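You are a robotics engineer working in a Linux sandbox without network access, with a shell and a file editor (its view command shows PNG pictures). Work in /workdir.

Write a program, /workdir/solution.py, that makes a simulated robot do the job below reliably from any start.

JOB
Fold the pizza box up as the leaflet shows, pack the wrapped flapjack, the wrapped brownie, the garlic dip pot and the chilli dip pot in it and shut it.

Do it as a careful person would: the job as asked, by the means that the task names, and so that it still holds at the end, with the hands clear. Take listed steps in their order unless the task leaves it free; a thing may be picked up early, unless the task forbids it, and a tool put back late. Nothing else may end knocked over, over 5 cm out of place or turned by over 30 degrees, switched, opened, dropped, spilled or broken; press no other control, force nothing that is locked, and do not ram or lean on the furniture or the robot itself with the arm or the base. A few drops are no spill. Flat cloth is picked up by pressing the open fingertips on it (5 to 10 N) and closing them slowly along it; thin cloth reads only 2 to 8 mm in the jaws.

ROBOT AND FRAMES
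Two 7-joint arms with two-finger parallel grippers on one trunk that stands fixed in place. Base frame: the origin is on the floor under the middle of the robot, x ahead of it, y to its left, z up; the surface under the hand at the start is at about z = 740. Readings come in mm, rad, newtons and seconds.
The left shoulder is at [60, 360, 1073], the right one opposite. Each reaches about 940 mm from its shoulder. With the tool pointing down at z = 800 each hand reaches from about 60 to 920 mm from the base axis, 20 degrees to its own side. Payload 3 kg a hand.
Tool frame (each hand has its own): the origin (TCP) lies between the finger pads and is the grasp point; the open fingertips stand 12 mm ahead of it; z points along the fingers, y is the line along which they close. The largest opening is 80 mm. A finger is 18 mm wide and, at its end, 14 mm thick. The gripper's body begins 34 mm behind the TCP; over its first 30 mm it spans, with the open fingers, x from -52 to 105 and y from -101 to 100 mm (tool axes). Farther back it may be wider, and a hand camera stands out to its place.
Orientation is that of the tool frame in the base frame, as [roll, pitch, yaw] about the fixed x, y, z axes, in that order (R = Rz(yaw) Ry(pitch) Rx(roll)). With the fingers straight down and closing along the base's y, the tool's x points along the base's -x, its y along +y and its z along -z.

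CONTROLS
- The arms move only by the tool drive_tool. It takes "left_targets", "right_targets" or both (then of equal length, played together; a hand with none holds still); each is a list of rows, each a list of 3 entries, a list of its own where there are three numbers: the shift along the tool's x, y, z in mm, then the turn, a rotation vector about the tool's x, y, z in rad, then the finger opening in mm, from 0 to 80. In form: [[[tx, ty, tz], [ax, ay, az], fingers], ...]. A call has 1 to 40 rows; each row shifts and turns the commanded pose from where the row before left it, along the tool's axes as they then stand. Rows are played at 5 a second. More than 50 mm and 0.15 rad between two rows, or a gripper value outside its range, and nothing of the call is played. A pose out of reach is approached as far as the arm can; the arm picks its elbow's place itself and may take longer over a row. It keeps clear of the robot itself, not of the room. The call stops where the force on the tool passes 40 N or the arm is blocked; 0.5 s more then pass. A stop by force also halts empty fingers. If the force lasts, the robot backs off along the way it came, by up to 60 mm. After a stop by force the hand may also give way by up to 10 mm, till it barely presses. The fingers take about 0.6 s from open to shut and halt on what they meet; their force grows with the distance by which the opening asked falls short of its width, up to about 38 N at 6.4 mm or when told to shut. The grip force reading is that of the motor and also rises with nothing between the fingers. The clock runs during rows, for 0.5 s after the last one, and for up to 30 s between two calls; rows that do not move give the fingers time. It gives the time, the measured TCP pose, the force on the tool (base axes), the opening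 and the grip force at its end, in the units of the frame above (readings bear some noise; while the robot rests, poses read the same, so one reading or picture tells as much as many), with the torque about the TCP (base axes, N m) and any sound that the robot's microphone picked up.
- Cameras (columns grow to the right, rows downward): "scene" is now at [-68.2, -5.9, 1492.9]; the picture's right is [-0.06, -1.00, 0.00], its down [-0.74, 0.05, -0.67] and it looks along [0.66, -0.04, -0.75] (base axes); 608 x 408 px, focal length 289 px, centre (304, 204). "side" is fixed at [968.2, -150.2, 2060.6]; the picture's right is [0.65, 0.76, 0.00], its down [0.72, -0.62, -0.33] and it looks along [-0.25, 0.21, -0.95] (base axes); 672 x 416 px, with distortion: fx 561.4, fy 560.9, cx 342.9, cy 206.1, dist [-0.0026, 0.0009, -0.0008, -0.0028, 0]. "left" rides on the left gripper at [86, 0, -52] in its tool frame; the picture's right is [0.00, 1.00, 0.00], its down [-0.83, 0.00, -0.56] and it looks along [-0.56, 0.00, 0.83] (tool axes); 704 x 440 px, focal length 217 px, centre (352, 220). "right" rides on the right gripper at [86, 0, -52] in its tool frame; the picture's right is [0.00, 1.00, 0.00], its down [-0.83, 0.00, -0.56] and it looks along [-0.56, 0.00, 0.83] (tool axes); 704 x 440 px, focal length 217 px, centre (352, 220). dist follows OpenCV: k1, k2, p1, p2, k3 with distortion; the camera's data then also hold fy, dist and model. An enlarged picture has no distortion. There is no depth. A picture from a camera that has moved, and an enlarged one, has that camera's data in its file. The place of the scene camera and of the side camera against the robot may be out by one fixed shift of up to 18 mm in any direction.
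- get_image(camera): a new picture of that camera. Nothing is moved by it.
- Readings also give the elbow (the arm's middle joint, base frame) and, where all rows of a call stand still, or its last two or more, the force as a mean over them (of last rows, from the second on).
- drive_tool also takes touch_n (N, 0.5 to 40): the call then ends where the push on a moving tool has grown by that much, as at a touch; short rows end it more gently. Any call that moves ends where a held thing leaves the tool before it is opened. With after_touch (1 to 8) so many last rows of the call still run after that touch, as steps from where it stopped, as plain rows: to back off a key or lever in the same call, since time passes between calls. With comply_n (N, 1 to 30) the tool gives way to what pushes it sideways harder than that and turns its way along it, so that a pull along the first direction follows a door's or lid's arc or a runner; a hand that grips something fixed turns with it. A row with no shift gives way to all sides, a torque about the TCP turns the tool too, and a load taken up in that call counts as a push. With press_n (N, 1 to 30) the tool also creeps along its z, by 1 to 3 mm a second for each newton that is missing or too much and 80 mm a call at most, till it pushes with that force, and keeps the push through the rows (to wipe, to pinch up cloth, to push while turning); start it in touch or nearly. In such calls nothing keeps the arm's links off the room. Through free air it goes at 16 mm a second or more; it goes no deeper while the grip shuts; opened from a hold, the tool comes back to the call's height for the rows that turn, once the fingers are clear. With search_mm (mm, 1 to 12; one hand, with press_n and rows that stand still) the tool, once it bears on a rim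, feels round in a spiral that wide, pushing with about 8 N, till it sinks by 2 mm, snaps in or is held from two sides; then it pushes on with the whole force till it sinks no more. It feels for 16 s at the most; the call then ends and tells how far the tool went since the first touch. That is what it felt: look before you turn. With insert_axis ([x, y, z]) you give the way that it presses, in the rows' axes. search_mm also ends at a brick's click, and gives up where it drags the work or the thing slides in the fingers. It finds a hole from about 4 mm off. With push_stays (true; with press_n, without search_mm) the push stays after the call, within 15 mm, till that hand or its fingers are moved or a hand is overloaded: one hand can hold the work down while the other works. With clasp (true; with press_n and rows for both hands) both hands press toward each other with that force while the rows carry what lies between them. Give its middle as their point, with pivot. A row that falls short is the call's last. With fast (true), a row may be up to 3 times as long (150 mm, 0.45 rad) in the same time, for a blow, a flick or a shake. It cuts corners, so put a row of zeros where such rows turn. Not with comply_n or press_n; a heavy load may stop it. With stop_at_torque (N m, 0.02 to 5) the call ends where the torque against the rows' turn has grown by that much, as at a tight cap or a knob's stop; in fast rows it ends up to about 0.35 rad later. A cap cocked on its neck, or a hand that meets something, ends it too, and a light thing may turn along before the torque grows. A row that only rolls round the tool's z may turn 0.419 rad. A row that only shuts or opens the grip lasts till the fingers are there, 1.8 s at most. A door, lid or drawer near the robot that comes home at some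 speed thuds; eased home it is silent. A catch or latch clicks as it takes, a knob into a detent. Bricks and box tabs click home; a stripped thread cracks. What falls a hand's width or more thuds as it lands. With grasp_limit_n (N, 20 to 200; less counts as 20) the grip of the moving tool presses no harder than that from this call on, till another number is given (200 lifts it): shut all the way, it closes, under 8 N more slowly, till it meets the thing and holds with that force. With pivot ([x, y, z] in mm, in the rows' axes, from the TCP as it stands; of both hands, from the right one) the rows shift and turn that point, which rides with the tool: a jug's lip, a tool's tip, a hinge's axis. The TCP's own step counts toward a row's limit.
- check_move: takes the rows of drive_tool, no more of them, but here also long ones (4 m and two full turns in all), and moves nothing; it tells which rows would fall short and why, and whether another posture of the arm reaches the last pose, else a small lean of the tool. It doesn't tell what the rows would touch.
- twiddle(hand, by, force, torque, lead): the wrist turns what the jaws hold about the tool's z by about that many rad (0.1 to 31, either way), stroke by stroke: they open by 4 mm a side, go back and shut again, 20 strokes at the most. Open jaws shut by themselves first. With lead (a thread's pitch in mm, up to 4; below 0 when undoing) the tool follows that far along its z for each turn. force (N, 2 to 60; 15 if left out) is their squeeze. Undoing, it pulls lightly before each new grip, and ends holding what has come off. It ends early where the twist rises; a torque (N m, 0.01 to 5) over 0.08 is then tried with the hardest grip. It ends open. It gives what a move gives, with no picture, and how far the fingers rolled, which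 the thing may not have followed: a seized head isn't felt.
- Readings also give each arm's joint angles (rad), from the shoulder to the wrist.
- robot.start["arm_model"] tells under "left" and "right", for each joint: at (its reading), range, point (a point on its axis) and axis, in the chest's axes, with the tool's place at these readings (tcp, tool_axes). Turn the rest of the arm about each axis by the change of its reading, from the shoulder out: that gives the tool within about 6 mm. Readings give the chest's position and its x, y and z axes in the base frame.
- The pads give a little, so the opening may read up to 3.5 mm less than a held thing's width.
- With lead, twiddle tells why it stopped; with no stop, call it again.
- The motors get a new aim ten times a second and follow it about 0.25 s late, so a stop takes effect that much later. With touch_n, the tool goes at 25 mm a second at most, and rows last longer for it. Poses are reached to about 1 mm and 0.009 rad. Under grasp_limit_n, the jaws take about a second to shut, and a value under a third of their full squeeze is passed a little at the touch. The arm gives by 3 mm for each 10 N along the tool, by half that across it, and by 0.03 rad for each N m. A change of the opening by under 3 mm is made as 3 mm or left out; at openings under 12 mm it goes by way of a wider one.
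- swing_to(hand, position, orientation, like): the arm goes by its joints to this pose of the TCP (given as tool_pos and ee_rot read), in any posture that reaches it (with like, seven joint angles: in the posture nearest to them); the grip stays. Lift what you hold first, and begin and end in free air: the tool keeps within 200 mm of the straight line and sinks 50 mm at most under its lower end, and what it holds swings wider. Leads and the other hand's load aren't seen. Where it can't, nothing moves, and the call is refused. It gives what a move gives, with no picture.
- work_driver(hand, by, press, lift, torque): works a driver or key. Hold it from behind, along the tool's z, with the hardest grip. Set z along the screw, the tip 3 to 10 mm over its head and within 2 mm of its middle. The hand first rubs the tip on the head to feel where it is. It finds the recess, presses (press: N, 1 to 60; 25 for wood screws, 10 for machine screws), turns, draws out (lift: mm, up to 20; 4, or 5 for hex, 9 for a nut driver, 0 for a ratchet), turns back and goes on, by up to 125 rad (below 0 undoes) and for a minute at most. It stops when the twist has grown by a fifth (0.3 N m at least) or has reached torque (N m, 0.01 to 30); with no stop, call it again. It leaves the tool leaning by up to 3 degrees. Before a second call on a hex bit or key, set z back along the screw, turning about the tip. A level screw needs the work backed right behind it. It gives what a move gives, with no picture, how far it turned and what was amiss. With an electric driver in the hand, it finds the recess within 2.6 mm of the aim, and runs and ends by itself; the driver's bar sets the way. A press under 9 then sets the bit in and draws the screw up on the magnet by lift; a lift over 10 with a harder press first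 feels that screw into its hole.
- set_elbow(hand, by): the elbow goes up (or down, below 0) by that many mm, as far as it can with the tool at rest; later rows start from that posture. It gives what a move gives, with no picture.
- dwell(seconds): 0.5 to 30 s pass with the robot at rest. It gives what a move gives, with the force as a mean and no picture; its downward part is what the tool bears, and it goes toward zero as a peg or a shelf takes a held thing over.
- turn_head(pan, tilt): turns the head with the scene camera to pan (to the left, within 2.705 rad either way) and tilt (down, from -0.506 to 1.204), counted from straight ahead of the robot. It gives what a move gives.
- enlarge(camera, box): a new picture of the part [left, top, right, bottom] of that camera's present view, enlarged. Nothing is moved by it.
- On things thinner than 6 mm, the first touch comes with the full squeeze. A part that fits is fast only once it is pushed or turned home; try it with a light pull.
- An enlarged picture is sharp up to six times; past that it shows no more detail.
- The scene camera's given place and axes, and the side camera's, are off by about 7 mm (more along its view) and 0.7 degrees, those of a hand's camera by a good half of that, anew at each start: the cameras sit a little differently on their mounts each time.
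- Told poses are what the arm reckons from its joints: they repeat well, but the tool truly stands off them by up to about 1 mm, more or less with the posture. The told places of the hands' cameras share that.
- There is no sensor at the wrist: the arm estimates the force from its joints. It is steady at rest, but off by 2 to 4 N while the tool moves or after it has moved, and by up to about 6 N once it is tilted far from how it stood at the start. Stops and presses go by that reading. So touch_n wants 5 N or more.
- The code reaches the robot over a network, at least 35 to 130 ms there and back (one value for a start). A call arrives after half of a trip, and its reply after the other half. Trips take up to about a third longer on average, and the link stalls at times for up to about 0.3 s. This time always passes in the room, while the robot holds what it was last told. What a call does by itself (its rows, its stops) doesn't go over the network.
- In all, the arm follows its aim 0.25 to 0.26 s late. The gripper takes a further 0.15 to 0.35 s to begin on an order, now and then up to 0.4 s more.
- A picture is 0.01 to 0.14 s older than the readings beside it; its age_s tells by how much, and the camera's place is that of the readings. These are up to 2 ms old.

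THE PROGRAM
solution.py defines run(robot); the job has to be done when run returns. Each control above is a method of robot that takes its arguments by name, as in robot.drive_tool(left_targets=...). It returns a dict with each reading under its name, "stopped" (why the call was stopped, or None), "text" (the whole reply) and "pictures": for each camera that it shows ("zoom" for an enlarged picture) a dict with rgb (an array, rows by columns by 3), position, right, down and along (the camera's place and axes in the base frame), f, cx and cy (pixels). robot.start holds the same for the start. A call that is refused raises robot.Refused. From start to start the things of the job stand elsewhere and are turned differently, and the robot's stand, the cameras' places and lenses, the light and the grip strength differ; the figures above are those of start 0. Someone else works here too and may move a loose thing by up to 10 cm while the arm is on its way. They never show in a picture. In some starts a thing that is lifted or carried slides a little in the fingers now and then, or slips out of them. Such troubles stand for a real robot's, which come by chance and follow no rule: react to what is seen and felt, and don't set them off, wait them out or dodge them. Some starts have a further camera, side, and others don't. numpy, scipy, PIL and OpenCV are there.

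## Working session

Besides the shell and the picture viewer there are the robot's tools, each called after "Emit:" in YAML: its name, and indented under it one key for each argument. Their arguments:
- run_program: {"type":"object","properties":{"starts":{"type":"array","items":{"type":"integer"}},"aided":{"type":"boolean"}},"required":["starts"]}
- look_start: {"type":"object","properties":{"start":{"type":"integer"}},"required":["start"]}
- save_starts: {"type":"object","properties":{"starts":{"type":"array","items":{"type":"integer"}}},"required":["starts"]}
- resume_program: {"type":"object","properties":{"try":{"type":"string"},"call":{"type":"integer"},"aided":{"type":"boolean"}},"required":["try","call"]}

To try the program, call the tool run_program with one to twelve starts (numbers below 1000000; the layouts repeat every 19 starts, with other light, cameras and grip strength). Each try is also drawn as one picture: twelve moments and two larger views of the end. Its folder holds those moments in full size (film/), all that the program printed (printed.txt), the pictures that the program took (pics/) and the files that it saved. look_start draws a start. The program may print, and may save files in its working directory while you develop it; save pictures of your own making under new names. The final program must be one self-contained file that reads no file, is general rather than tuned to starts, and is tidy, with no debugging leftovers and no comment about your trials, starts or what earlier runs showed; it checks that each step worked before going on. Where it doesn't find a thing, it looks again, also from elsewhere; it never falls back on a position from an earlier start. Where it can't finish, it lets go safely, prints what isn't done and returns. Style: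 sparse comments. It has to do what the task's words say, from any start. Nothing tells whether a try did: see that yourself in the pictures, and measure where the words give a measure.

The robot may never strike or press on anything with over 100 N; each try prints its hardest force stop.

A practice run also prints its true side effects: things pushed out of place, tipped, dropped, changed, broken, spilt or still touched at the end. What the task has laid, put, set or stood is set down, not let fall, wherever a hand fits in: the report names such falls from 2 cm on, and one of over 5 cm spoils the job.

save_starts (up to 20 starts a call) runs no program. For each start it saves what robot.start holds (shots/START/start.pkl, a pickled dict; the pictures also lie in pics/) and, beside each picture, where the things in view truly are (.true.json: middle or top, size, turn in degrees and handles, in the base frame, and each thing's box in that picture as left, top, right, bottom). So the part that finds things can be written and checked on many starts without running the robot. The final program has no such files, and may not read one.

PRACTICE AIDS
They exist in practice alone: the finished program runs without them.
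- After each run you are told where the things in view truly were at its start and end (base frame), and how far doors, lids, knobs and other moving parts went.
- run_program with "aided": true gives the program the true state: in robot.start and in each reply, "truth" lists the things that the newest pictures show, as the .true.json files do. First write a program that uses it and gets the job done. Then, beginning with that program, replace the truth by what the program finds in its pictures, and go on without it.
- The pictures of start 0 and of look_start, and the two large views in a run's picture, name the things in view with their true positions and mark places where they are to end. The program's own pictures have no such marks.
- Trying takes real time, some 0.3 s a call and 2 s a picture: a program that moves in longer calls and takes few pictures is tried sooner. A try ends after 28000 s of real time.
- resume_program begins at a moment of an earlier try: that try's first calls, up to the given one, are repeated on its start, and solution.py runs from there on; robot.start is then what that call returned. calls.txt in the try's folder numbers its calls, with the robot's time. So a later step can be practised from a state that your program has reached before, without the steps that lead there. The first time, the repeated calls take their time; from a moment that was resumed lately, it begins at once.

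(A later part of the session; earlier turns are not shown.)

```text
truly, at the start (base frame, mm): pizza box middle [623.0, 152.0, 741.0], turned -11.0 degrees; wrapped flapjack middle [496.0, -184.0, 761.0], turned -83.0 degrees; pizza box inside top [624.0, 154.0, 743.0], turned -11.0 degrees; wrapped brownie middle [572.0, -175.0, 763.0], turned -83.0 degrees; garlic dip pot middle [410.0, -152.0, 765.0], turned -83.0 degrees; chilli dip pot middle [420.0, -235.0, 765.0], turned -83.0 degrees; green board middle [495.0, -184.0, 745.0], turned -83.0 degrees; pizza box left side middle [514.0, 174.0, 741.0], turned to 0.0 degrees (shut 90.0, open 0.0); pizza box left front ear middle [492.0, 59.0, 741.0], turned to 0.0 degrees (shut 90.0, open 0.0); pizza box front wall middle [601.0, 38.0, 741.0], turned to -0.0 degrees (shut 90.0, open 0.0); pizza box wall top middle [596.0, 16.0, 741.0], turned to 0.0 degrees (shut 90.0, open 0.0); pizza box left back ear middle [537.0, 287.0, 741.0], turned to 0.0 degrees (shut 90.0, open 0.0); pizza box inner wall middle [592.0, -6.0, 741.0], turned to 0.0 degrees (shut 90.0, open 0.0); pizza box back wall middle [646.0, 266.0, 741.0], turned to 0.0 degrees (shut 90.0, open 0.0); pizza box right side middle [732.0, 130.0, 741.0], turned to 0.0 degrees (shut 90.0, open 0.0); pizza box right front ear middle [709.0, 15.0, 741.0], turned to 0.0 degrees (shut 90.0, open 0.0)
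truly, at the end (base frame, mm): pizza box middle [476.0, 81.0, 741.0], turned 6.0 degrees; wrapped flapjack middle [440.0, 51.0, 754.0], turned -84.0 degrees; pizza box inside top [475.0, 83.0, 743.0], turned 6.0 degrees; wrapped brownie middle [509.0, 127.0, 756.0], turned -83.0 degrees; garlic dip pot middle [433.0, 133.0, 758.0], turned -66.0 degrees; chilli dip pot middle [512.0, 52.0, 758.0], turned -92.0 degrees; pizza box wall top middle [486.0, -12.0, 781.0], turned to 79.1 degrees (shut 90.0, open 0.0); pizza box lid flap middle [485.0, -3.0, 764.0], turned to 85.7 degrees (shut 90.0, open 0.0); pizza box inner wall middle [486.0, -8.0, 763.0], turned to 99.7 degrees (shut 90.0, open 0.0); pizza box front wall middle [486.0, -15.0, 761.0], turned to 89.3 degrees (shut 90.0, open 0.0); pizza box right back ear middle [534.0, 182.0, 761.0], turned to 89.3 degrees (shut 90.0, open 0.0); pizza box back wall middle [464.0, 178.0, 761.0], turned to 86.8 degrees (shut 90.0, open 0.0); pizza box right front ear middle [553.0, -4.0, 761.0], turned to 89.5 degrees (shut 90.0, open 0.0); pizza box left front ear middle [419.0, -19.0, 761.0], turned to 89.5 degrees (shut 90.0, open 0.0); pizza box lid middle [475.0, 88.0, 780.0], turned to 93.6 degrees (shut 90.0, open 0.0); pizza box left back ear middle [396.0, 166.0, 761.0], turned to 89.3 degrees (shut 90.0, open 0.0)
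truly, parts that move: pizza box left side turns from 90 (shut) to 0 (open) degrees: 0 at the start, 0 to 158.2 on the way, 89.7 at the end; pizza box left front ear turns from 90 (shut) to 0 (open) degrees: 0 at the start, -67.8 to 159.7 on the way, 89.5 at the end; pizza box front wall turns from 90 (shut) to 0 (open) degrees: -0 at the start, -0 to 91.5 on the way, 89.3 at the end; pizza box wall top turns from 90 (shut) to 0 (open) degrees: 0 at the start, 0 to 97.7 on the way, 79.1 at the end; pizza box left back ear turns from 90 (shut) to 0 (open) degrees: 0 at the start, -71.3 to 158.3 on the way, 89.3 at the end; pizza box inner wall turns from 90 (shut) to 0 (open) degrees: 0 at the start, 0 to 108.7 on the way, 99.7 at the end; pizza box back wall turns from 90 (shut) to 0 (open) degrees: 0 at the start, -2.3 to 90.7 on the way, 86.8 at the end; pizza box right side turns from 90 (shut) to 0 (open) degrees: 0 at the start, 0 to 156 on the way, 90.1 at the end
moving the box: stopped in row 11 (right hand): the force on the tool passed its limit at 40 N (the readings a
The box is folded, packed and shut.

start 21: the program ran to its end; ended at 752 s after 482 calls; force stops 0; side effects: none; picture: runs/072_start21/film.png
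truly, at the start (base frame, mm): pizza box middle [675.0, 82.0, 741.0], turned 3.0 degrees; wrapped flapjack middle [594.0, -236.0, 761.0], turned 65.0 degrees; pizza box inside top [675.0, 84.0, 743.0], turned 3.0 degrees; wrapped brownie middle [524.0, -204.0, 763.0], turned 65.0 degrees; garlic dip pot middle [650.0, -308.0, 765.0], turned 65.0 degrees; chilli dip pot middle [685.0, -232.0, 765.0], turned 65.0 degrees; pizza box left side middle [564.0, 75.0, 741.0], turned to 0.0 degrees (shut 90.0, open 0.0); pizza box left back ear middle [558.0, 191.0, 741.0], turned to 0.0 degrees (shut 90.0, open 0.0); pizza box back wall middle [668.0, 198.0, 741.0], turned to 0.0 degrees (shut 90.0, open 0.0); pizza box left front ear middle [572.0, -42.0, 741.0], turned to 0.0 degrees (shut 90.0, open 0.0); pizza box front wall middle [682.0, -34.0, 741.0], turned to -0.0 degrees (shut 90.0, open 0.0); pizza box wall top middle [684.0, -57.0, 741.0], turned to 0.0 degrees (shut 90.0, open 0.0); pizza box right side middle [786.0, 89.0, 741.0], turned to 0.0 degrees (shut 90.0, open 0.0); pizza box left lid wing middle [560.0, 305.0, 741.0], turned to 0.0 degrees (shut 90.0, open 0.0); pizza box right back ear middle [779.0, 204.0, 741.0], turned to 0.0 degrees (shut 90.0, open 0.0); pizza box inner wall middle [685.0, -79.0, 741.0], turned to 0.0 degrees (shut 90.0, open 0.0)
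truly, at the end (base frame, mm): pizza box middle [513.0, 37.0, 741.0], turned 6.0 degrees; wrapped flapjack middle [479.0, 7.0, 754.0], turned 96.0 degrees; pizza box inside top [513.0, 39.0, 743.0], turned 6.0 degrees; wrapped brownie middle [549.0, 82.0, 756.0], turned 96.0 degrees; garlic dip pot middle [471.0, 90.0, 758.0], turned 81.0 degrees; chilli dip pot middle [549.0, 7.0, 758.0], turned 55.0 degrees; pizza box wall top middle [523.0, -56.0, 781.0], turned to 79.8 degrees (shut 90.0, open 0.0); pizza box lid flap middle [522.0, -47.0, 763.0], turned to 85.6 degrees (shut 90.0, open 0.0); pizza box inner wall middle [522.0, -52.0, 763.0], turned to 99.0 degrees (shut 90.0, open 0.0); pizza box front wall middle [523.0, -59.0, 761.0], turned to 89.3 degrees (shut 90.0, open 0.0); pizza box back wall middle [503.0, 135.0, 761.0], turned to 86.8 degrees (shut 90.0, open 0.0); pizza box left front ear middle [456.0, -62.0, 761.0], turned to 89.5 degrees (shut 90.0, open 0.0); pizza box right back ear middle [572.0, 138.0, 761.0], turned to 89.3 degrees (shut 90.0, open 0.0); pizza box lid middle [512.0, 45.0, 780.0], turned to 93.7 degrees (shut 90.0, open 0.0); pizza box right front ear middle [590.0, -48.0, 761.0], turned to 89.5 degrees (shut 90.0, open 0.0); pizza box left back ear middle [434.0, 123.0, 761.0], turned to 89.3 degrees (shut 90.0, open 0.0)
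truly, parts that move: pizza box left side turns from 90 (shut) to 0 (open) degrees: 0 at the start, 0 to 158.2 on the way, 90 at the end; pizza box left back ear turns from 90 (shut) to 0 (open) degrees: 0 at the start, -71.4 to 157.6 on the way, 89.3 at the end; pizza box back wall turns from 90 (shut) to 0 (open) degrees: 0 at the start, -2.5 to 90.7 on the way, 86.8 at the end; pizza box left front ear turns from 90 (shut) to 0 (open) degrees: 0 at the start, -67.9 to 156.8 on the way, 89.5 at the end; pizza box front wall turns from 90 (shut) to 0 (open) degrees: -0 at the start, -0 to 91.2 on the way, 89.3 at the end; pizza box wall top turns from 90 (shut) to 0 (open) degrees: 0 at the start, 0 to 98.5 on the way, 79.8 at the end; pizza box right side turns from 90 (shut) to 0 (open) degrees: 0 at the start, 0 to 158.4 on the way, 89.8 at the end; pizza box left lid wing turns from 90 (shut) to 0 (open) degrees: 0 at the start, 0 to 172 on the way, 97.2 at the end
Not done: lid shut

start 22: the program ran to its end; ended at 699 s after 439 calls; force stops 0; side effects: none; picture: runs/072_start22/film.png
truly, at the start (base frame, mm): pizza box middle [633.0, 116.0, 741.0], turned 46.0 degrees; wrapped flapjack middle [555.0, -258.0, 761.0], turned -150.0 degrees; pizza box inside top [632.0, 117.0, 743.0], turned 46.0 degrees; wrapped brownie middle [594.0, -324.0, 763.0], turned -150.0 degrees; garlic dip pot middle [551.0, -167.0, 765.0], turned -150.0 degrees; chilli dip pot middle [478.0, -209.0, 765.0], turned -150.0 degrees; green board middle [555.0, -257.0, 745.0], turned -150.0 degrees; small flame crown middle [565.0, -460.0, 757.0], turned -90.0 degrees; burner cap middle [645.0, -460.0, 748.0], turned -90.0 degrees; pizza box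 back wall middle [550.0, 197.0, 741.0], turned to 0.0 degrees (shut 90.0, open 0.0); pizza box right back ear middle [628.0, 276.0, 741.0], turned to 0.0 degrees (shut 90.0, open 0.0); pizza box right side middle [711.0, 196.0, 741.0], turned to 0.0 degrees (shut 90.0, open 0.0); pizza box left back ear middle [473.0, 117.0, 741.0], turned to 0.0 degrees (shut 90.0, open 0.0); pizza box left side middle [556.0, 36.0, 741.0], turned to 0.0 degrees (shut 90.0, open 0.0); pizza box lid middle [470.0, 274.0, 741.0], turned to 0.0 degrees (shut 90.0, open 0.0); pizza box right lid wing middle [539.0, 349.0, 741.0], turned to 0.0 degrees (shut 90.0, open 0.0)
truly, at the end (base frame, mm): pizza box middle [499.0, 48.0, 741.0], turned 5.0 degrees; wrapped flapjack middle [463.0, 20.0, 754.0], turned -85.0 degrees; pizza box inside top [499.0, 50.0, 743.0], turned 5.0 degrees; wrapped brownie middle [535.0, 93.0, 756.0], turned -85.0 degrees; garlic dip pot middle [459.0, 102.0, 758.0], turned -134.0 degrees; chilli dip pot middle [535.0, 19.0, 758.0], turned -160.0 degrees; pizza box wall top middle [508.0, -45.0, 781.0], turned to 79.3 degrees (shut 90.0, open 0.0); pizza box lid flap middle [507.0, -37.0, 765.0], turned to 85.9 degrees (shut 90.0, open 0.0); pizza box back wall middle [491.0, 146.0, 761.0], turned to 86.8 degrees (shut 90.0, open 0.0); pizza box inner wall middle [507.0, -41.0, 763.0], turned to 99.4 degrees (shut 90.0, open 0.0); pizza box front wall middle [508.0, -48.0, 761.0], turned to 89.3 degrees (shut 90.0, open 0.0); pizza box right back ear middle [560.0, 148.0, 761.0], turned to 89.3 degrees (shut 90.0, open 0.0); pizza box left front ear middle [441.0, -51.0, 761.0], turned to 89.5 degrees (shut 90.0, open 0.0); pizza box right front ear middle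 [575.0, -39.0, 761.0], turned to 89.5 degrees (shut 90.0, open 0.0); pizza box left back ear middle [422.0, 135.0, 761.0], turned to 89.3 degrees (shut 90.0, open 0.0); pizza box lid middle [499.0, 55.0, 780.0], turned to 93.4 degrees (shut 90.0, open 0.0)
truly, parts that move: pizza box back wall turns from 90 (shut) to 0 (open) degrees: 0 at the start, -2.3 to 90.7 on the way, 86.8 at the end; pizza box right back ear turns from 90 (shut) to 0 (open) degrees: 0 at the start, -68.4 to 154.9 on the way, 89.3 at the end; pizza box right side turns from 90 (shut) to 0 (open) degrees: 0 at the start, 0 to 157.4 on the way, 90.2 at the end; pizza box left back ear turns from 90 (shut) to 0 (open) degrees: 0 at the start, -70.3 to 159.7 on the way, 89.3 at the end; pizza box left side turns from 90 (shut) to 0 (open) degrees: 0 at the start, 0 to 157.9 on the way, 90 at the end; pizza box lid turns from 90 (shut) to 0 (open) degrees: 0 at the start, -1.5 to 93.4 on the way, 93.4 at the end; pizza box right lid wing turns from 90 (shut) to 0 (open) degrees: 0 at the start, 0 to 172 on the way, 97.8 at the end; pizza box lid flap turns from 90 (shut) to 0 (open) degrees: 0 at the start, 0 to 113.3 on the way, 85.9 at the end
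The box is folded, packed and shut.

start 25: the program ran to its end; ended at 562 s after 349 calls; force stops 0; side effects: none; picture: runs/072_start25/film.png
truly, at the start (base frame, mm): pizza box middle [646.0, 158.0, 741.0], turned 83.0 degrees; wrapped flapjack middle [652.0, -120.0, 761.0], turned 83.0 degrees; pizza box inside top [645.0, 158.0, 743.0], turned 83.0 degrees; wrapped brownie middle [576.0, -111.0, 763.0], turned 83.0 degrees; garlic dip pot middle [727.0, -172.0, 765.0], turned 83.0 degrees; chilli dip pot middle [738.0, -89.0, 765.0], turned 83.0 degrees; pizza box back wall middle [531.0, 172.0, 741.0], turned to 0.0 degrees (shut 90.0, open 0.0); pizza box lid middle [421.0, 185.0, 741.0], turned to 0.0 degrees (shut 90.0, open 0.0); pizza box left back ear middle [518.0, 62.0, 741.0], turned to 0.0 degrees (shut 90.0, open 0.0); pizza box left lid wing middle [406.0, 84.0, 741.0], turned to 0.0 degrees (shut 90.0, open 0.0); pizza box right back ear middle [545.0, 282.0, 741.0], turned to 0.0 degrees (shut 90.0, open 0.0); pizza box right lid wing middle [431.0, 287.0, 741.0], turned to 0.0 degrees (shut 90.0, open 0.0); pizza box left side middle [633.0, 47.0, 741.0], turned to 0.0 degrees (shut 90.0, open 0.0); pizza box lid flap middle [315.0, 198.0, 741.0], turned to 0.0 degrees (shut 90.0, open 0.0); pizza box right side middle [660.0, 268.0, 741.0], turned to 0.0 degrees (shut 90.0, open 0.0); small flame crown middle [565.0, -410.0, 757.0], turned -90.0 degrees
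truly, at the end (base frame, mm): pizza box middle [422.0, 122.0, 741.0], turned -1.0 degrees; wrapped flapjack middle [652.0, -120.0, 761.0], turned 83.0 degrees; pizza box inside top [422.0, 124.0, 743.0], turned -1.0 degrees; wrapped brownie middle [576.0, -111.0, 763.0], turned 83.0 degrees; garlic dip pot middle [727.0, -172.0, 765.0], turned 83.0 degrees; chilli dip pot middle [738.0, -89.0, 765.0], turned 83.0 degrees; pizza box right lid wing middle [509.0, 325.0, 821.0], turned to 103.2 degrees (shut 90.0, open 0.0); pizza box lid flap middle [428.0, 424.0, 861.0], turned to 0.3 degrees (shut 90.0, open 0.0); pizza box lid middle [426.0, 331.0, 808.0], turned to -1.5 degrees (shut 90.0, open 0.0); pizza box wall top middle [421.0, 29.0, 781.0], turned to 78.3 degrees (shut 90.0, open 0.0); pizza box right back ear middle [493.0, 214.0, 761.0], turned to 90.3 degrees (shut 90.0, open 0.0); pizza box right front ear middle [488.0, 28.0, 761.0], turned to 89.5 degrees (shut 90.0, open 0.0); pizza box inner wall middle [421.0, 32.0, 763.0], turned to 100.4 degrees (shut 90.0, open 0.0); pizza box front wall middle [421.0, 25.0, 761.0], turned to 89.4 degrees (shut 90.0, open 0.0); pizza box left lid wing middle [324.0, 335.0, 809.0], turned to 1.3 degrees (shut 90.0, open 0.0); pizza box back wall middle [424.0, 235.0, 752.0], turned to 31.4 degrees (shut 90.0, open 0.0)
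truly, parts that move: pizza box back wall turns from 90 (shut) to 0 (open) degrees: 0 at the start, -2.6 to 86.4 on the way, 31.4 at the end; pizza box lid turns from 90 (shut) to 0 (open) degrees: 0 at the start, -1.6 to 7.9 on the way, -1.5 at the end; pizza box left back ear turns from 90 (shut) to 0 (open) degrees: 0 at the start, -64.6 to 155.4 on the way, 89.2 at the end; pizza box left lid wing turns from 90 (shut) to 0 (open) degrees: 0 at the start, 0 to 1.4 on the way, 1.3 at the end; pizza box right back ear turns from 90 (shut) to 0 (open) degrees: 0 at the start, -72.3 to 157 on the way, 90.3 at the end; pizza box right lid wing turns from 90 (shut) to 0 (open) degrees: 0 at the start, 0 to 172 on the way, 103.2 at the end; pizza box left side turns from 90 (shut) to 0 (open) degrees: 0 at the start, 0 to 156.3 on the way, 90 at the end; pizza box lid flap turns from 90 (shut) to 0 (open) degrees: 0 at the start, 0 to 0.6 on the way, 0.3 at the end
Not done: first wing in, second wing in, flap in, wrapped flapjack packed, wrapped brownie packed, garlic dip

start 26: the program ran to its end; ended at 701 s after 454 calls; force stops 0; side effects: none; picture: runs/072_start26/film.png
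truly, at the start (base frame, mm): pizza box middle [605.0, 202.0, 741.0], turned 90.0 degrees; wrapped flapjack middle [553.0, -177.0, 761.0], turned -30.0 degrees; pizza box inside top [603.0, 202.0, 743.0], turned 90.0 degrees; wrapped brownie middle [591.0, -111.0, 763.0], turned -30.0 degrees; garlic dip pot middle [476.0, -226.0, 765.0], turned -30.0 degrees; chilli dip pot middle [549.0, -268.0, 765.0], turned -30.0 degrees; small flame crown middle [515.0, -410.0, 757.0], turned -90.0 degrees; green board middle [552.0, -178.0, 745.0], turned -30.0 degrees; burner cap middle [595.0, -410.0, 748.0], turned -90.0 degrees; pizza box right side middle [604.0, 314.0, 741.0], turned to 0.0 degrees (shut 90.0, open 0.0); pizza box right front ear middle [722.0, 314.0, 741.0], turned to 0.0 degrees (shut 90.0, open 0.0); pizza box right back ear middle [489.0, 313.0, 741.0], turned to 0.0 degrees (shut 90.0, open 0.0); pizza box front wall middle [721.0, 203.0, 741.0], turned to -0.0 degrees (shut 90.0, open 0.0); pizza box wall top middle [744.0, 203.0, 741.0], turned to 0.0 degrees (shut 90.0, open 0.0); pizza box back wall middle [488.0, 202.0, 741.0], turned to 0.0 degrees (shut 90.0, open 0.0); pizza box inner wall middle [766.0, 203.0, 741.0], turned to 0.0 degrees (shut 90.0, open 0.0)
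truly, at the end (base frame, mm): pizza box middle [433.0, 113.0, 741.0], turned 4.0 degrees; wrapped flapjack middle [396.0, 85.0, 754.0], turned -86.0 degrees; pizza box inside top [433.0, 114.0, 743.0], turned 4.0 degrees; wrapped brownie middle [469.0, 156.0, 756.0], turned -86.0 degrees; garlic dip pot middle [393.0, 167.0, 758.0], turned -37.0 degrees; chilli dip pot middle [467.0, 81.0, 758.0], turned -43.0 degrees; pizza box wall top middle [440.0, 19.0, 781.0], turned to 79.3 degrees (shut 90.0, open 0.0); pizza box right back ear middle [496.0, 211.0, 761.0], turned to 89.3 degrees (shut 90.0, open 0.0); pizza box right front ear middle [507.0, 24.0, 761.0], turned to 89.5 degrees (shut 90.0, open 0.0); pizza box lid flap middle [439.0, 28.0, 765.0], turned to 86.0 degrees (shut 90.0, open 0.0); pizza box front wall middle [440.0, 16.0, 761.0], turned to 89.3 degrees (shut 90.0, open 0.0); pizza box inner wall middle [439.0, 23.0, 763.0], turned to 99.5 degrees (shut 90.0, open 0.0); pizza box back wall middle [426.0, 210.0, 761.0], turned to 86.8 degrees (shut 90.0, open 0.0); pizza box lid middle [433.0, 120.0, 780.0], turned to 93.3 degrees (shut 90.0, open 0.0); pizza box right lid wing middle [518.0, 123.0, 765.0], turned to 95.6 degrees (shut 90.0, open 0.0); pizza box right side middle [525.0, 119.0, 761.0], turned to 89.8 degrees (shut 90.0, open 0.0)
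truly, parts that move: pizza box right side turns from 90 (shut) to 0 (open) degrees: 0 at the start, 0 to 158.7 on the way, 89.8 at the end; pizza box right front ear turns from 90 (shut) to 0 (open) degrees: 0 at the start, -67.9 to 156.3 on the way, 89.5 at the end; pizza box right back ear turns from 90 (shut) to 0 (open) degrees: 0 at the start, -72.8 to 156.9 on the way, 89.3 at the end; pizza box front wall turns from 90 (shut) to 0 (open) degrees: -0 at the start, -0 to 91.6 on the way, 89.3 at the end; pizza box wall top turns from 90 (shut) to 0 (open) degrees: 0 at the start, 0 to 97.6 on the way, 79.3 at the end; pizza box back wall turns from 90 (shut) to 0 (open) degrees: 0 at the start, -2.4 to 90.7 on the way, 86.8 at the end; pizza box inner wall turns from 90 (shut) to 0 (open) degrees: 0 at the start, 0 to 108.1 on the way, 99.5 at the end; pizza box left back ear turns from 90 (shut) to 0 (open) degrees: 0 at the start, -49.7 to 155.7 on the way, 89.2 at the end
The box is folded, packed and shut.

start 27: the program ran to its end; ended at 676 s after 449 calls; force stops 0; side effects: none; picture: runs/072_start27/film.png
truly, at the start (base frame, mm): pizza box middle [590.0, 200.0, 741.0], turned 71.0 degrees; wrapped flapjack middle [526.0, -119.0, 761.0], turned 99.0 degrees; pizza box inside top [588.0, 201.0, 743.0], turned 71.0 degrees; wrapped brownie middle [450.0, -131.0, 763.0], turned 99.0 degrees; garlic dip pot middle [613.0, -147.0, 765.0], turned 99.0 degrees; chilli dip pot middle [599.0, -64.0, 765.0], turned 99.0 degrees; green board middle [527.0, -119.0, 745.0], turned 99.0 degrees; small flame crown middle [515.0, -360.0, 757.0], turned -90.0 degrees; pizza box back wall middle [480.0, 239.0, 741.0], turned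 to 0.0 degrees (shut 90.0, open 0.0); burner cap middle [595.0, -360.0, 748.0], turned -90.0 degrees; pizza box left back ear middle [444.0, 134.0, 741.0], turned to 0.0 degrees (shut 90.0, open 0.0); pizza box left side middle [553.0, 95.0, 741.0], turned to 0.0 degrees (shut 90.0, open 0.0); pizza box lid middle [375.0, 275.0, 741.0], turned to 0.0 degrees (shut 90.0, open 0.0); pizza box right back ear middle [517.0, 343.0, 741.0], turned to 0.0 degrees (shut 90.0, open 0.0); pizza box left lid wing middle [339.0, 180.0, 741.0], turned to 0.0 degrees (shut 90.0, open 0.0); pizza box right side middle [627.0, 305.0, 741.0], turned to 0.0 degrees (shut 90.0, open 0.0)
truly, at the end (base frame, mm): pizza box middle [425.0, 120.0, 741.0], turned 6.0 degrees; wrapped flapjack middle [389.0, 90.0, 754.0], turned 96.0 degrees; pizza box inside top [425.0, 122.0, 743.0], turned 6.0 degrees; wrapped brownie middle [459.0, 164.0, 756.0], turned 97.0 degrees; garlic dip pot middle [382.0, 171.0, 758.0], turned 116.0 degrees; chilli dip pot middle [460.0, 89.0, 758.0], turned 90.0 degrees; pizza box wall top middle [436.0, 27.0, 781.0], turned to 78.2 degrees (shut 90.0, open 0.0); pizza box right back ear middle [483.0, 221.0, 761.0], turned to 89.3 degrees (shut 90.0, open 0.0); pizza box right front ear middle [502.0, 35.0, 761.0], turned to 89.5 degrees (shut 90.0, open 0.0); pizza box inner wall middle [435.0, 31.0, 763.0], turned to 100.5 degrees (shut 90.0, open 0.0); pizza box front wall middle [436.0, 24.0, 761.0], turned to 89.4 degrees (shut 90.0, open 0.0); pizza box lid flap middle [435.0, 36.0, 764.0], turned to 85.7 degrees (shut 90.0, open 0.0); pizza box back wall middle [414.0, 217.0, 761.0], turned to 86.8 degrees (shut 90.0, open 0.0); pizza box right lid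 wing middle [509.0, 134.0, 765.0], turned to 98.1 degrees (shut 90.0, open 0.0); pizza box lid middle [424.0, 127.0, 780.0], turned to 93.7 degrees (shut 90.0, open 0.0); pizza box right side middle [516.0, 130.0, 761.0], turned to 90.3 degrees (shut 90.0, open 0.0)
truly, parts that move: pizza box back wall turns from 90 (shut) to 0 (open) degrees: 0 at the start, -2.5 to 90.7 on the way, 86.8 at the end; pizza box left back ear turns from 90 (shut) to 0 (open) degrees: 0 at the start, -70 to 155.5 on the way, 89.3 at the end; pizza box left side turns from 90 (shut) to 0 (open) degrees: 0 at the start, 0 to 157.8 on the way, 89.7 at the end; pizza box lid turns from 90 (shut) to 0 (open) degrees: 0 at the start, -1.7 to 93.7 on the way, 93.7 at the end; pizza box right back ear turns from 90 (shut) to 0 (open) degrees: 0 at the start, -71.8 to 155.1 on the way, 89.3 at the end; pizza box left lid wing turns from 90 (shut) to 0 (open) degrees: 0 at the start, 0 to 172 on the way, 98.3 at the end; pizza box right side turns from 90 (shut) to 0 (open) degrees: 0 at the start, 0 to 158.4 on the way, 90.3 at the end; pizza box right lid wing turns from 90 (shut) to 0 (open) degrees: 0 at the start, 0 to 172 on the way, 98.1 at the end
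The box is folded, packed and shut.

start 31: the program ran to its end; ended at 668 s after 441 calls; force stops 0; side effects: none; picture: runs/072_start31/film.png
truly, at the start (base frame, mm): pizza box middle [573.0, 243.0, 741.0], turned 15.0 degrees; wrapped flapjack middle [528.0, -156.0, 761.0], turned 125.0 degrees; pizza box inside top [573.0, 245.0, 743.0], turned 15.0 degrees; wrapped brownie middle [464.0, -200.0, 763.0], turned 125.0 degrees; garlic dip pot middle [618.0, -145.0, 765.0], turned 125.0 degrees; chilli dip pot middle [570.0, -76.0, 765.0], turned 125.0 degrees; green board middle [529.0, -156.0, 745.0], turned 125.0 degrees; small flame crown middle [515.0, -360.0, 757.0], turned -90.0 degrees; pizza box left side middle [466.0, 215.0, 741.0], turned to 0.0 degrees (shut 90.0, open 0.0); pizza box front wall middle [603.0, 131.0, 741.0], turned to -0.0 degrees (shut 90.0, open 0.0); burner cap middle [595.0, -360.0, 748.0], turned -90.0 degrees; pizza box left front ear middle [496.0, 101.0, 741.0], turned to 0.0 degrees (shut 90.0, open 0.0); pizza box wall top middle [609.0, 109.0, 741.0], turned to 0.0 degrees (shut 90.0, open 0.0); pizza box inner wall middle [614.0, 87.0, 741.0], turned to 0.0 degrees (shut 90.0, open 0.0); pizza box right side middle [681.0, 271.0, 741.0], turned to 0.0 degrees (shut 90.0, open 0.0); pizza box back wall middle [544.0, 356.0, 741.0], turned to -0.0 degrees (shut 90.0, open 0.0)
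truly, at the end (base frame, mm): pizza box middle [443.0, 114.0, 741.0], turned 7.0 degrees; wrapped flapjack middle [409.0, 85.0, 754.0], turned 97.0 degrees; pizza box inside top [443.0, 115.0, 743.0], turned 7.0 degrees; wrapped brownie middle [478.0, 161.0, 756.0], turned 97.0 degrees; garlic dip pot middle [401.0, 166.0, 758.0], turned 142.0 degrees; chilli dip pot middle [480.0, 84.0, 758.0], turned 116.0 degrees; pizza box wall top middle [454.0, 21.0, 781.0], turned to 78.8 degrees (shut 90.0, open 0.0); pizza box right back ear middle [501.0, 214.0, 761.0], turned to 89.2 degrees (shut 90.0, open 0.0); pizza box right front ear middle [521.0, 29.0, 761.0], turned to 89.5 degrees (shut 90.0, open 0.0); pizza box lid flap middle [453.0, 29.0, 764.0], turned to 85.8 degrees (shut 90.0, open 0.0); pizza box inner wall middle [453.0, 24.0, 763.0], turned to 100.0 degrees (shut 90.0, open 0.0); pizza box front wall middle [454.0, 17.0, 761.0], turned to 89.4 degrees (shut 90.0, open 0.0); pizza box back wall middle [432.0, 211.0, 761.0], turned to 86.8 degrees (shut 90.0, open 0.0); pizza box lid middle [442.0, 121.0, 780.0], turned to 93.5 degrees (shut 90.0, open 0.0); pizza box left front ear middle [387.0, 13.0, 761.0], turned to 89.5 degrees (shut 90.0, open 0.0); pizza box right lid wing middle [527.0, 128.0, 765.0], turned to 98.1 degrees (shut 90.0, open 0.0)
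truly, parts that move: pizza box left side turns from 90 (shut) to 0 (open) degrees: 0 at the start, 0 to 158.2 on the way, 90.2 at the end; pizza box front wall turns from 90 (shut) to 0 (open) degrees: -0 at the start, -0 to 91.1 on the way, 89.4 at the end; pizza box left front ear turns from 90 (shut) to 0 (open) degrees: 0 at the start, -68 to 161.2 on the way, 89.5 at the end; pizza box wall top turns from 90 (shut) to 0 (open) degrees: 0 at the start, 0 to 98.2 on the way, 78.8 at the end; pizza box inner wall turns from 90 (shut) to 0 (open) degrees: 0 at the start, 0 to 109.3 on the way, 100 at the end; pizza box right side turns from 90 (shut) to 0 (open) degrees: 0 at the start, 0 to 155.6 on the way, 89.5 at the end; pizza box back wall turns from 90 (shut) to 0 (open) degrees: -0 at the start, -2.3 to 90.7 on the way, 86.8 at the end; pizza box left back ear turns from 90 (shut) to 0 (open) degrees: 0 at the start, -71.2 to 155.4 on the way, 89.3 at the end
The box is folded, packed and shut.

start 32: the program ran to its end; ended at 558 s after 357 calls; force stops 0; side effects: none; picture: runs/072_start32/film.png
truly, at the start (base frame, mm): pizza box middle [570.0, 190.0, 741.0], turned 60.0 degrees; wrapped flapjack middle [517.0, -103.0, 761.0], turned -93.0 degrees; pizza box inside top [569.0, 191.0, 743.0], turned 60.0 degrees; wrapped brownie middle [594.0, -107.0, 763.0], turned -93.0 degrees; garlic dip pot middle [439.0, -56.0, 765.0], turned -93.0 degrees; chilli dip pot middle [434.0, -140.0, 765.0], turned -93.0 degrees; pizza box back wall middle [470.0, 249.0, 741.0], turned to 0.0 degrees (shut 90.0, open 0.0); pizza box right side middle [627.0, 286.0, 741.0], turned to 0.0 degrees (shut 90.0, open 0.0); pizza box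 left side middle [514.0, 94.0, 741.0], turned to 0.0 degrees (shut 90.0, open 0.0); pizza box right back ear middle [527.0, 344.0, 741.0], turned to 0.0 degrees (shut 90.0, open 0.0); pizza box left back ear middle [415.0, 153.0, 741.0], turned to 0.0 degrees (shut 90.0, open 0.0); pizza box front wall middle [671.0, 132.0, 741.0], turned to -0.0 degrees (shut 90.0, open 0.0); pizza box lid middle [374.0, 305.0, 741.0], turned to 0.0 degrees (shut 90.0, open 0.0); pizza box wall top middle [690.0, 120.0, 741.0], turned to 0.0 degrees (shut 90.0, open 0.0); burner cap middle [595.0, -360.0, 748.0], turned -90.0 degrees; small flame crown middle [515.0, -360.0, 757.0], turned -90.0 degrees
truly, at the end (base frame, mm): pizza box middle [396.0, 140.0, 741.0], turned 1.0 degrees; wrapped flapjack middle [499.0, -79.0, 761.0], turned -93.0 degrees; pizza box inside top [396.0, 142.0, 743.0], turned 1.0 degrees; wrapped brownie middle [594.0, -107.0, 763.0], turned -93.0 degrees; garlic dip pot middle [438.0, -57.0, 765.0], turned -93.0 degrees; chilli dip pot middle [434.0, -140.0, 765.0], turned -93.0 degrees; pizza box right lid wing middle [478.0, 344.0, 823.0], turned to 97.1 degrees (shut 90.0, open 0.0); pizza box lid flap middle [392.0, 426.0, 871.0], turned to 63.5 degrees (shut 90.0, open 0.0); pizza box lid middle [393.0, 349.0, 809.0], turned to -1.1 degrees (shut 90.0, open 0.0); pizza box wall top middle [397.0, 47.0, 781.0], turned to 79.0 degrees (shut 90.0, open 0.0); pizza box right back ear middle [464.0, 235.0, 761.0], turned to 89.0 degrees (shut 90.0, open 0.0); pizza box right front ear middle [464.0, 48.0, 761.0], turned to 89.5 degrees (shut 90.0, open 0.0); pizza box left lid wing middle [308.0, 342.0, 823.0], turned to 97.1 degrees (shut 90.0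, open 0.0); pizza box inner wall middle [397.0, 51.0, 763.0], turned to 99.7 degrees (shut 90.0, open 0.0); pizza box front wall middle [397.0, 43.0, 761.0], turned to 89.4 degrees (shut 90.0, open 0.0); pizza box back wall middle [394.0, 254.0, 752.0], turned to 31.9 degrees (shut 90.0, open 0.0)
truly, parts that move: pizza box back wall turns from 90 (shut) to 0 (open) degrees: 0 at the start, -2.4 to 87.3 on the way, 31.9 at the end; pizza box right side turns from 90 (shut) to 0 (open) degrees: 0 at the start, 0 to 158.5 on the way, 90.3 at the end; pizza box left side turns from 90 (shut) to 0 (open) degrees: 0 at the start, 0 to 158 on the way, 91 at the end; pizza box right back ear turns from 90 (shut) to 0 (open) degrees: 0 at the start, -72.2 to 155.9 on the way, 89 at the end; pizza box left back ear turns from 90 (shut) to 0 (open) degrees: 0 at the start, -70.6 to 157.9 on the way, 90.1 at the end; pizza box front wall turns from 90 (shut) to 0 (open) degrees: -0 at the start, -0 to 91.4 on the way, 89.4 at the end; pizza box lid turns from 90 (shut) to 0 (open) degrees: 0 at the start, -2.2 to 5.5 on the way, -1.1 at the end; pizza box wall top turns from 90 (shut) to 0 (open) degrees: 0 at the start, 0 to 98.2 on the way, 79 at the end
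wrapped flapjack packed: stopped in row 3 (right hand): the force on the tool changed by as much as was asked;
wrapped flapjack packed: stopped in row 3 (right hand): the force on the tool changed by as much as was asked;
wrapped flapjack packed: stopped in row 3 (right hand): the force on the tool changed by as much as was asked;
wrapped flapjack packed: stopped in row 3 (right hand): the force on the tool changed by as much as was asked;
Not done: wrapped flapjack packed, wrapped brownie packed, garlic dip pot packed, chilli dip pot packed, food

start 33: the program ran to its end; ended at 709 s after 443 calls; force stops 0; side effects: none; picture: runs/072_start33/film.png
truly, at the start (base frame, mm): pizza box middle [621.0, 213.0, 741.0], turned 128.0 degrees; wrapped flapjack middle [616.0, -192.0, 761.0], turned 4.0 degrees; pizza box inside top [620.0, 212.0, 743.0], turned 128.0 degrees; wrapped brownie middle [611.0, -116.0, 763.0], turned 4.0 degrees; garlic dip pot middle [580.0, -276.0, 765.0], turned 4.0 degrees; chilli dip pot middle [664.0, -270.0, 765.0], turned 4.0 degrees; pizza box right back ear middle [461.0, 228.0, 741.0], turned to 0.0 degrees (shut 90.0, open 0.0); pizza box back wall middle [530.0, 141.0, 741.0], turned to 0.0 degrees (shut 90.0, open 0.0); pizza box right lid wing middle [377.0, 150.0, 741.0], turned to 0.0 degrees (shut 90.0, open 0.0); pizza box lid middle [443.0, 71.0, 741.0], turned to 0.0 degrees (shut 90.0, open 0.0); pizza box right side middle [552.0, 300.0, 741.0], turned to 0.0 degrees (shut 90.0, open 0.0); small flame crown middle [565.0, -410.0, 757.0], turned -90.0 degrees; green board middle [616.0, -193.0, 745.0], turned 4.0 degrees; pizza box left back ear middle [599.0, 54.0, 741.0], turned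 to 0.0 degrees (shut 90.0, open 0.0); pizza box left lid wing middle [504.0, -10.0, 741.0], turned to 0.0 degrees (shut 90.0, open 0.0); drip dish middle [425.0, -485.0, 749.0], turned -90.0 degrees
truly, at the end (base frame, mm): pizza box middle [477.0, 75.0, 741.0], turned 4.0 degrees; wrapped flapjack middle [439.0, 47.0, 754.0], turned 94.0 degrees; pizza box inside top [477.0, 77.0, 743.0], turned 4.0 degrees; wrapped brownie middle [513.0, 119.0, 756.0], turned 94.0 degrees; garlic dip pot middle [437.0, 131.0, 758.0], turned 23.0 degrees; chilli dip pot middle [512.0, 44.0, 758.0], turned -8.0 degrees; pizza box wall top middle [483.0, -18.0, 781.0], turned to 78.8 degrees (shut 90.0, open 0.0); pizza box inner wall middle [483.0, -15.0, 763.0], turned to 100.0 degrees (shut 90.0, open 0.0); pizza box front wall middle [483.0, -22.0, 761.0], turned to 89.4 degrees (shut 90.0, open 0.0); pizza box lid flap middle [483.0, -10.0, 763.0], turned to 85.6 degrees (shut 90.0, open 0.0); pizza box back wall middle [470.0, 172.0, 761.0], turned to 86.8 degrees (shut 90.0, open 0.0); pizza box right back ear middle [540.0, 173.0, 761.0], turned to 89.3 degrees (shut 90.0, open 0.0); pizza box right front ear middle [550.0, -14.0, 761.0], turned to 89.5 degrees (shut 90.0, open 0.0); pizza box left front ear middle [416.0, -23.0, 761.0], turned to 89.5 degrees (shut 90.0, open 0.0); pizza box lid middle [476.0, 82.0, 779.0], turned to 93.8 degrees (shut 90.0, open 0.0); pizza box left back ear middle [402.0, 164.0, 761.0], turned to 89.3 degrees (shut 90.0, open 0.0)
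truly, parts that move: pizza box right back ear turns from 90 (shut) to 0 (open) degrees: 0 at the start, -67.3 to 153.6 on the way, 89.3 at the end; pizza box back wall turns from 90 (shut) to 0 (open) degrees: 0 at the start, -2.6 to 90.7 on the way, 86.8 at the end; pizza box right lid wing turns from 90 (shut) to 0 (open) degrees: 0 at the start, 0 to 171.2 on the way, 96 at the end; pizza box lid turns from 90 (shut) to 0 (open) degrees: 0 at the start, -1.6 to 93.8 on the way, 93.8 at the end; pizza box right side turns from 90 (shut) to 0 (open) degrees: 0 at the start, 0 to 157.1 on the way, 89.8 at the end; pizza box left back ear turns from 90 (shut) to 0 (open) degrees: 0 at the start, -60 to 157.4 on the way, 89.3 at the end; pizza box left lid wing turns from 90 (shut) to 0 (open) degrees: 0 at the start, 0 to 172 on the way, 96.7 at the end; pizza box lid flap turns from 90 (shut) to 0 (open) degrees: 0 at the start, -0.1 to 111 on the way, 85.6 at the end
The box is folded, packed and shut.
```

```bash
cd /workdir; W=210 ./R 072_start21 '#### lid shut' | grep -E "survey @"; W=210 ./R 072_start25 '#### back wall up' | grep -E "survey @|####"; W=200 ./R 072_start32 '#### wrapped flap' | grep -vE "travel|let_go" | cut -c1-200 | head -24; ./S 072_start32 "food @" | head -5
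```

```text
 == survey @440 [514.4 36.9 5.8] err [1.4 -0.1 -0.2] [0.97] Bw 86/86.8 Lid 91/93.6 
 == survey @453 [514.3 37. 5.7] err [1.3 -0. -0.3] [0.97] Bw 86/86.8 Lid 91/93.6 
 == survey @466 [514.3 36.9 5.7] err [1.3 -0.1 -0.3] [0.97] Bw 86/86.8 Lid 91/93.6 
 == survey @480 [514.4 36.9 5.8] err [1.4 -0.1 -0.2] [0.97] Bw 86/86.8 Lid 91/93.7 
#### back wall up @229 t=367.7
 == survey @239 [430.8 121. 0.2] err [0.8 -1. 0.2] [0.99] 
 == survey @253 [430.3 122.5 0.1] err [1.3 -0.5 0.1] [0.97] Bw 32/32.7 
#### first wing in @253 t=413.9
 == survey @276 [419.9 124.2 -1.7] err [0.9 0.2 0.3] [0.94] Rw 83/94.9 
 == survey @300 [421.3 123. -1.4] err [1.3 0. -0.4] [0.97] Rw 87/101.7 
 == survey @323 [422. 122.8 -1.2] err [1. -0.2 -0.2] [0.97] Rw 88/102.8 
 == survey @347 [423.2 121.9 -1.] err [1.2 -0.1 -0.] [0.96] Rw 87/103.2 
#### wrapped flapjack packed @313 t=500.1
 == food @315 wrapped flapjack [498.7 -76.8 750. -94.] err [-0.3 2.2 -1.] [0.89, 0.91]
 == food @317 wrapped flapjack [498.6 -77.3 750. -93.] err [-0.4 1.7 0.] [0.86, 0.86]
[318 507] pick_up:1199<pack:1227 r[99 -220 60]F[0 -2 1]o56 
[319 509] pick_up:1200<pack:1227 r[100 -219 40]F[0 -2 3]o56 STOP stopped in row 3 (right hand): the force on the tool changed by as much as was asked; the commanded ["stopped in row 3 (right hand): th
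PRINT wrapped flapjack packed: stopped in row 3 (right hand): the force on the tool changed by as much as was asked; the commanded pose now lies on the row's line, as far along as the tool got
 == survey @325 [396.4 140.1 0.8] err [0.4 0.1 -0.2] [0.99] 
 == food @327 wrapped flapjack [498.7 -76.8 750. -93.] err [-0.3 2.2 0.] [0.86, 0.86]
[328 521] pick_up:1199<pack:1227 r[98 -218 60]F[0 -1 0]o56 
[329 523] pick_up:1200<pack:1227 r[99 -218 40]F[0 -1 3]o56 STOP stopped in row 3 (right hand): the force on the tool changed by as much as was asked; the commanded ["stopped in row 3 (right hand): the
PRINT wrapped flapjack packed: stopped in row 3 (right hand): the force on the tool changed by as much as was asked; the commanded pose now lies on the row's line, as far along as the tool got
 == survey @335 [396.4 140. 0.7] err [0.4 -0. -0.3] [0.99] 
 == food @337 wrapped flapjack [498.7 -76.8 750. -93.] err [-0.3 2.2 0.] [0.87, 0.86]
[338 534] pick_up:1199<pack:1227 r[99 -218 60]F[-2 0 0]o56 
[339 536] pick_up:1200<pack:1227 r[100 -219 40]F[0 -2 2]o56 STOP stopped in row 3 (right hand): the force on the tool changed by as much as was asked; the commanded ["stopped in row 3 (right hand): th
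PRINT wrapped flapjack packed: stopped in row 3 (right hand): the force on the tool changed by as much as was asked; the commanded pose now lies on the row's line, as far along as the tool got
 == survey @345 [396.3 139.9 0.7] err [0.3 -0.1 -0.3] [0.98] 
 == food @347 wrapped flapjack [498.6 -77.3 750. -93.] err [-0.4 1.7 0.] [0.86, 0.86]
[348 547] pick_up:1199<pack:1227 r[98 -218 60]F[1 -1 2]o56 
[349 549] pick_up:1200<pack:1227 r[100 -218 40]F[0 -2 2]o56 STOP stopped in row 3 (right hand): the force on the tool changed by as much as was asked; the commanded ["stopped in row 3 (right hand): th
PRINT wrapped flapjack packed: stopped in row 3 (right hand): the force on the tool changed by as much as was asked; the commanded pose now lies on the row's line, as far along as the tool got
 == survey @355 [396.5 140.1 0.7] err [0.5 0.1 -0.3] [0.97] 
PRINT Not done: wrapped flapjack packed, wrapped brownie packed, garlic dip pot packed, chilli dip pot packed, food counted, lid shut
END 558.2 cpu 22 {'box': array([396., 140., 741., 1., 0.]), 'wrapped flapjack': array([499., -79., 761., -93., 0.]), 'wrapped brownie': array([594., -107., 763., -93., 0.]), 'garlic dip pot': array([4
--- runs/072_start32
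 == food @12 wrapped flapjack [517.5 -102.5 750. -90.] err [0.5 0.5 3.] [0.92]
 == food @13 wrapped brownie [592.5 -107.5 750. -90.] err [-1.5 -0.5 3.] [0.92]
 == food @14 garlic dip pot [437.5 -55. 750. 0.] err [-1.5 1. -87.] [0.91]
 == food @15 chilli dip pot [432.5 -140. 750. 0.] err [-1.5 0. -87.] [0.94]
```

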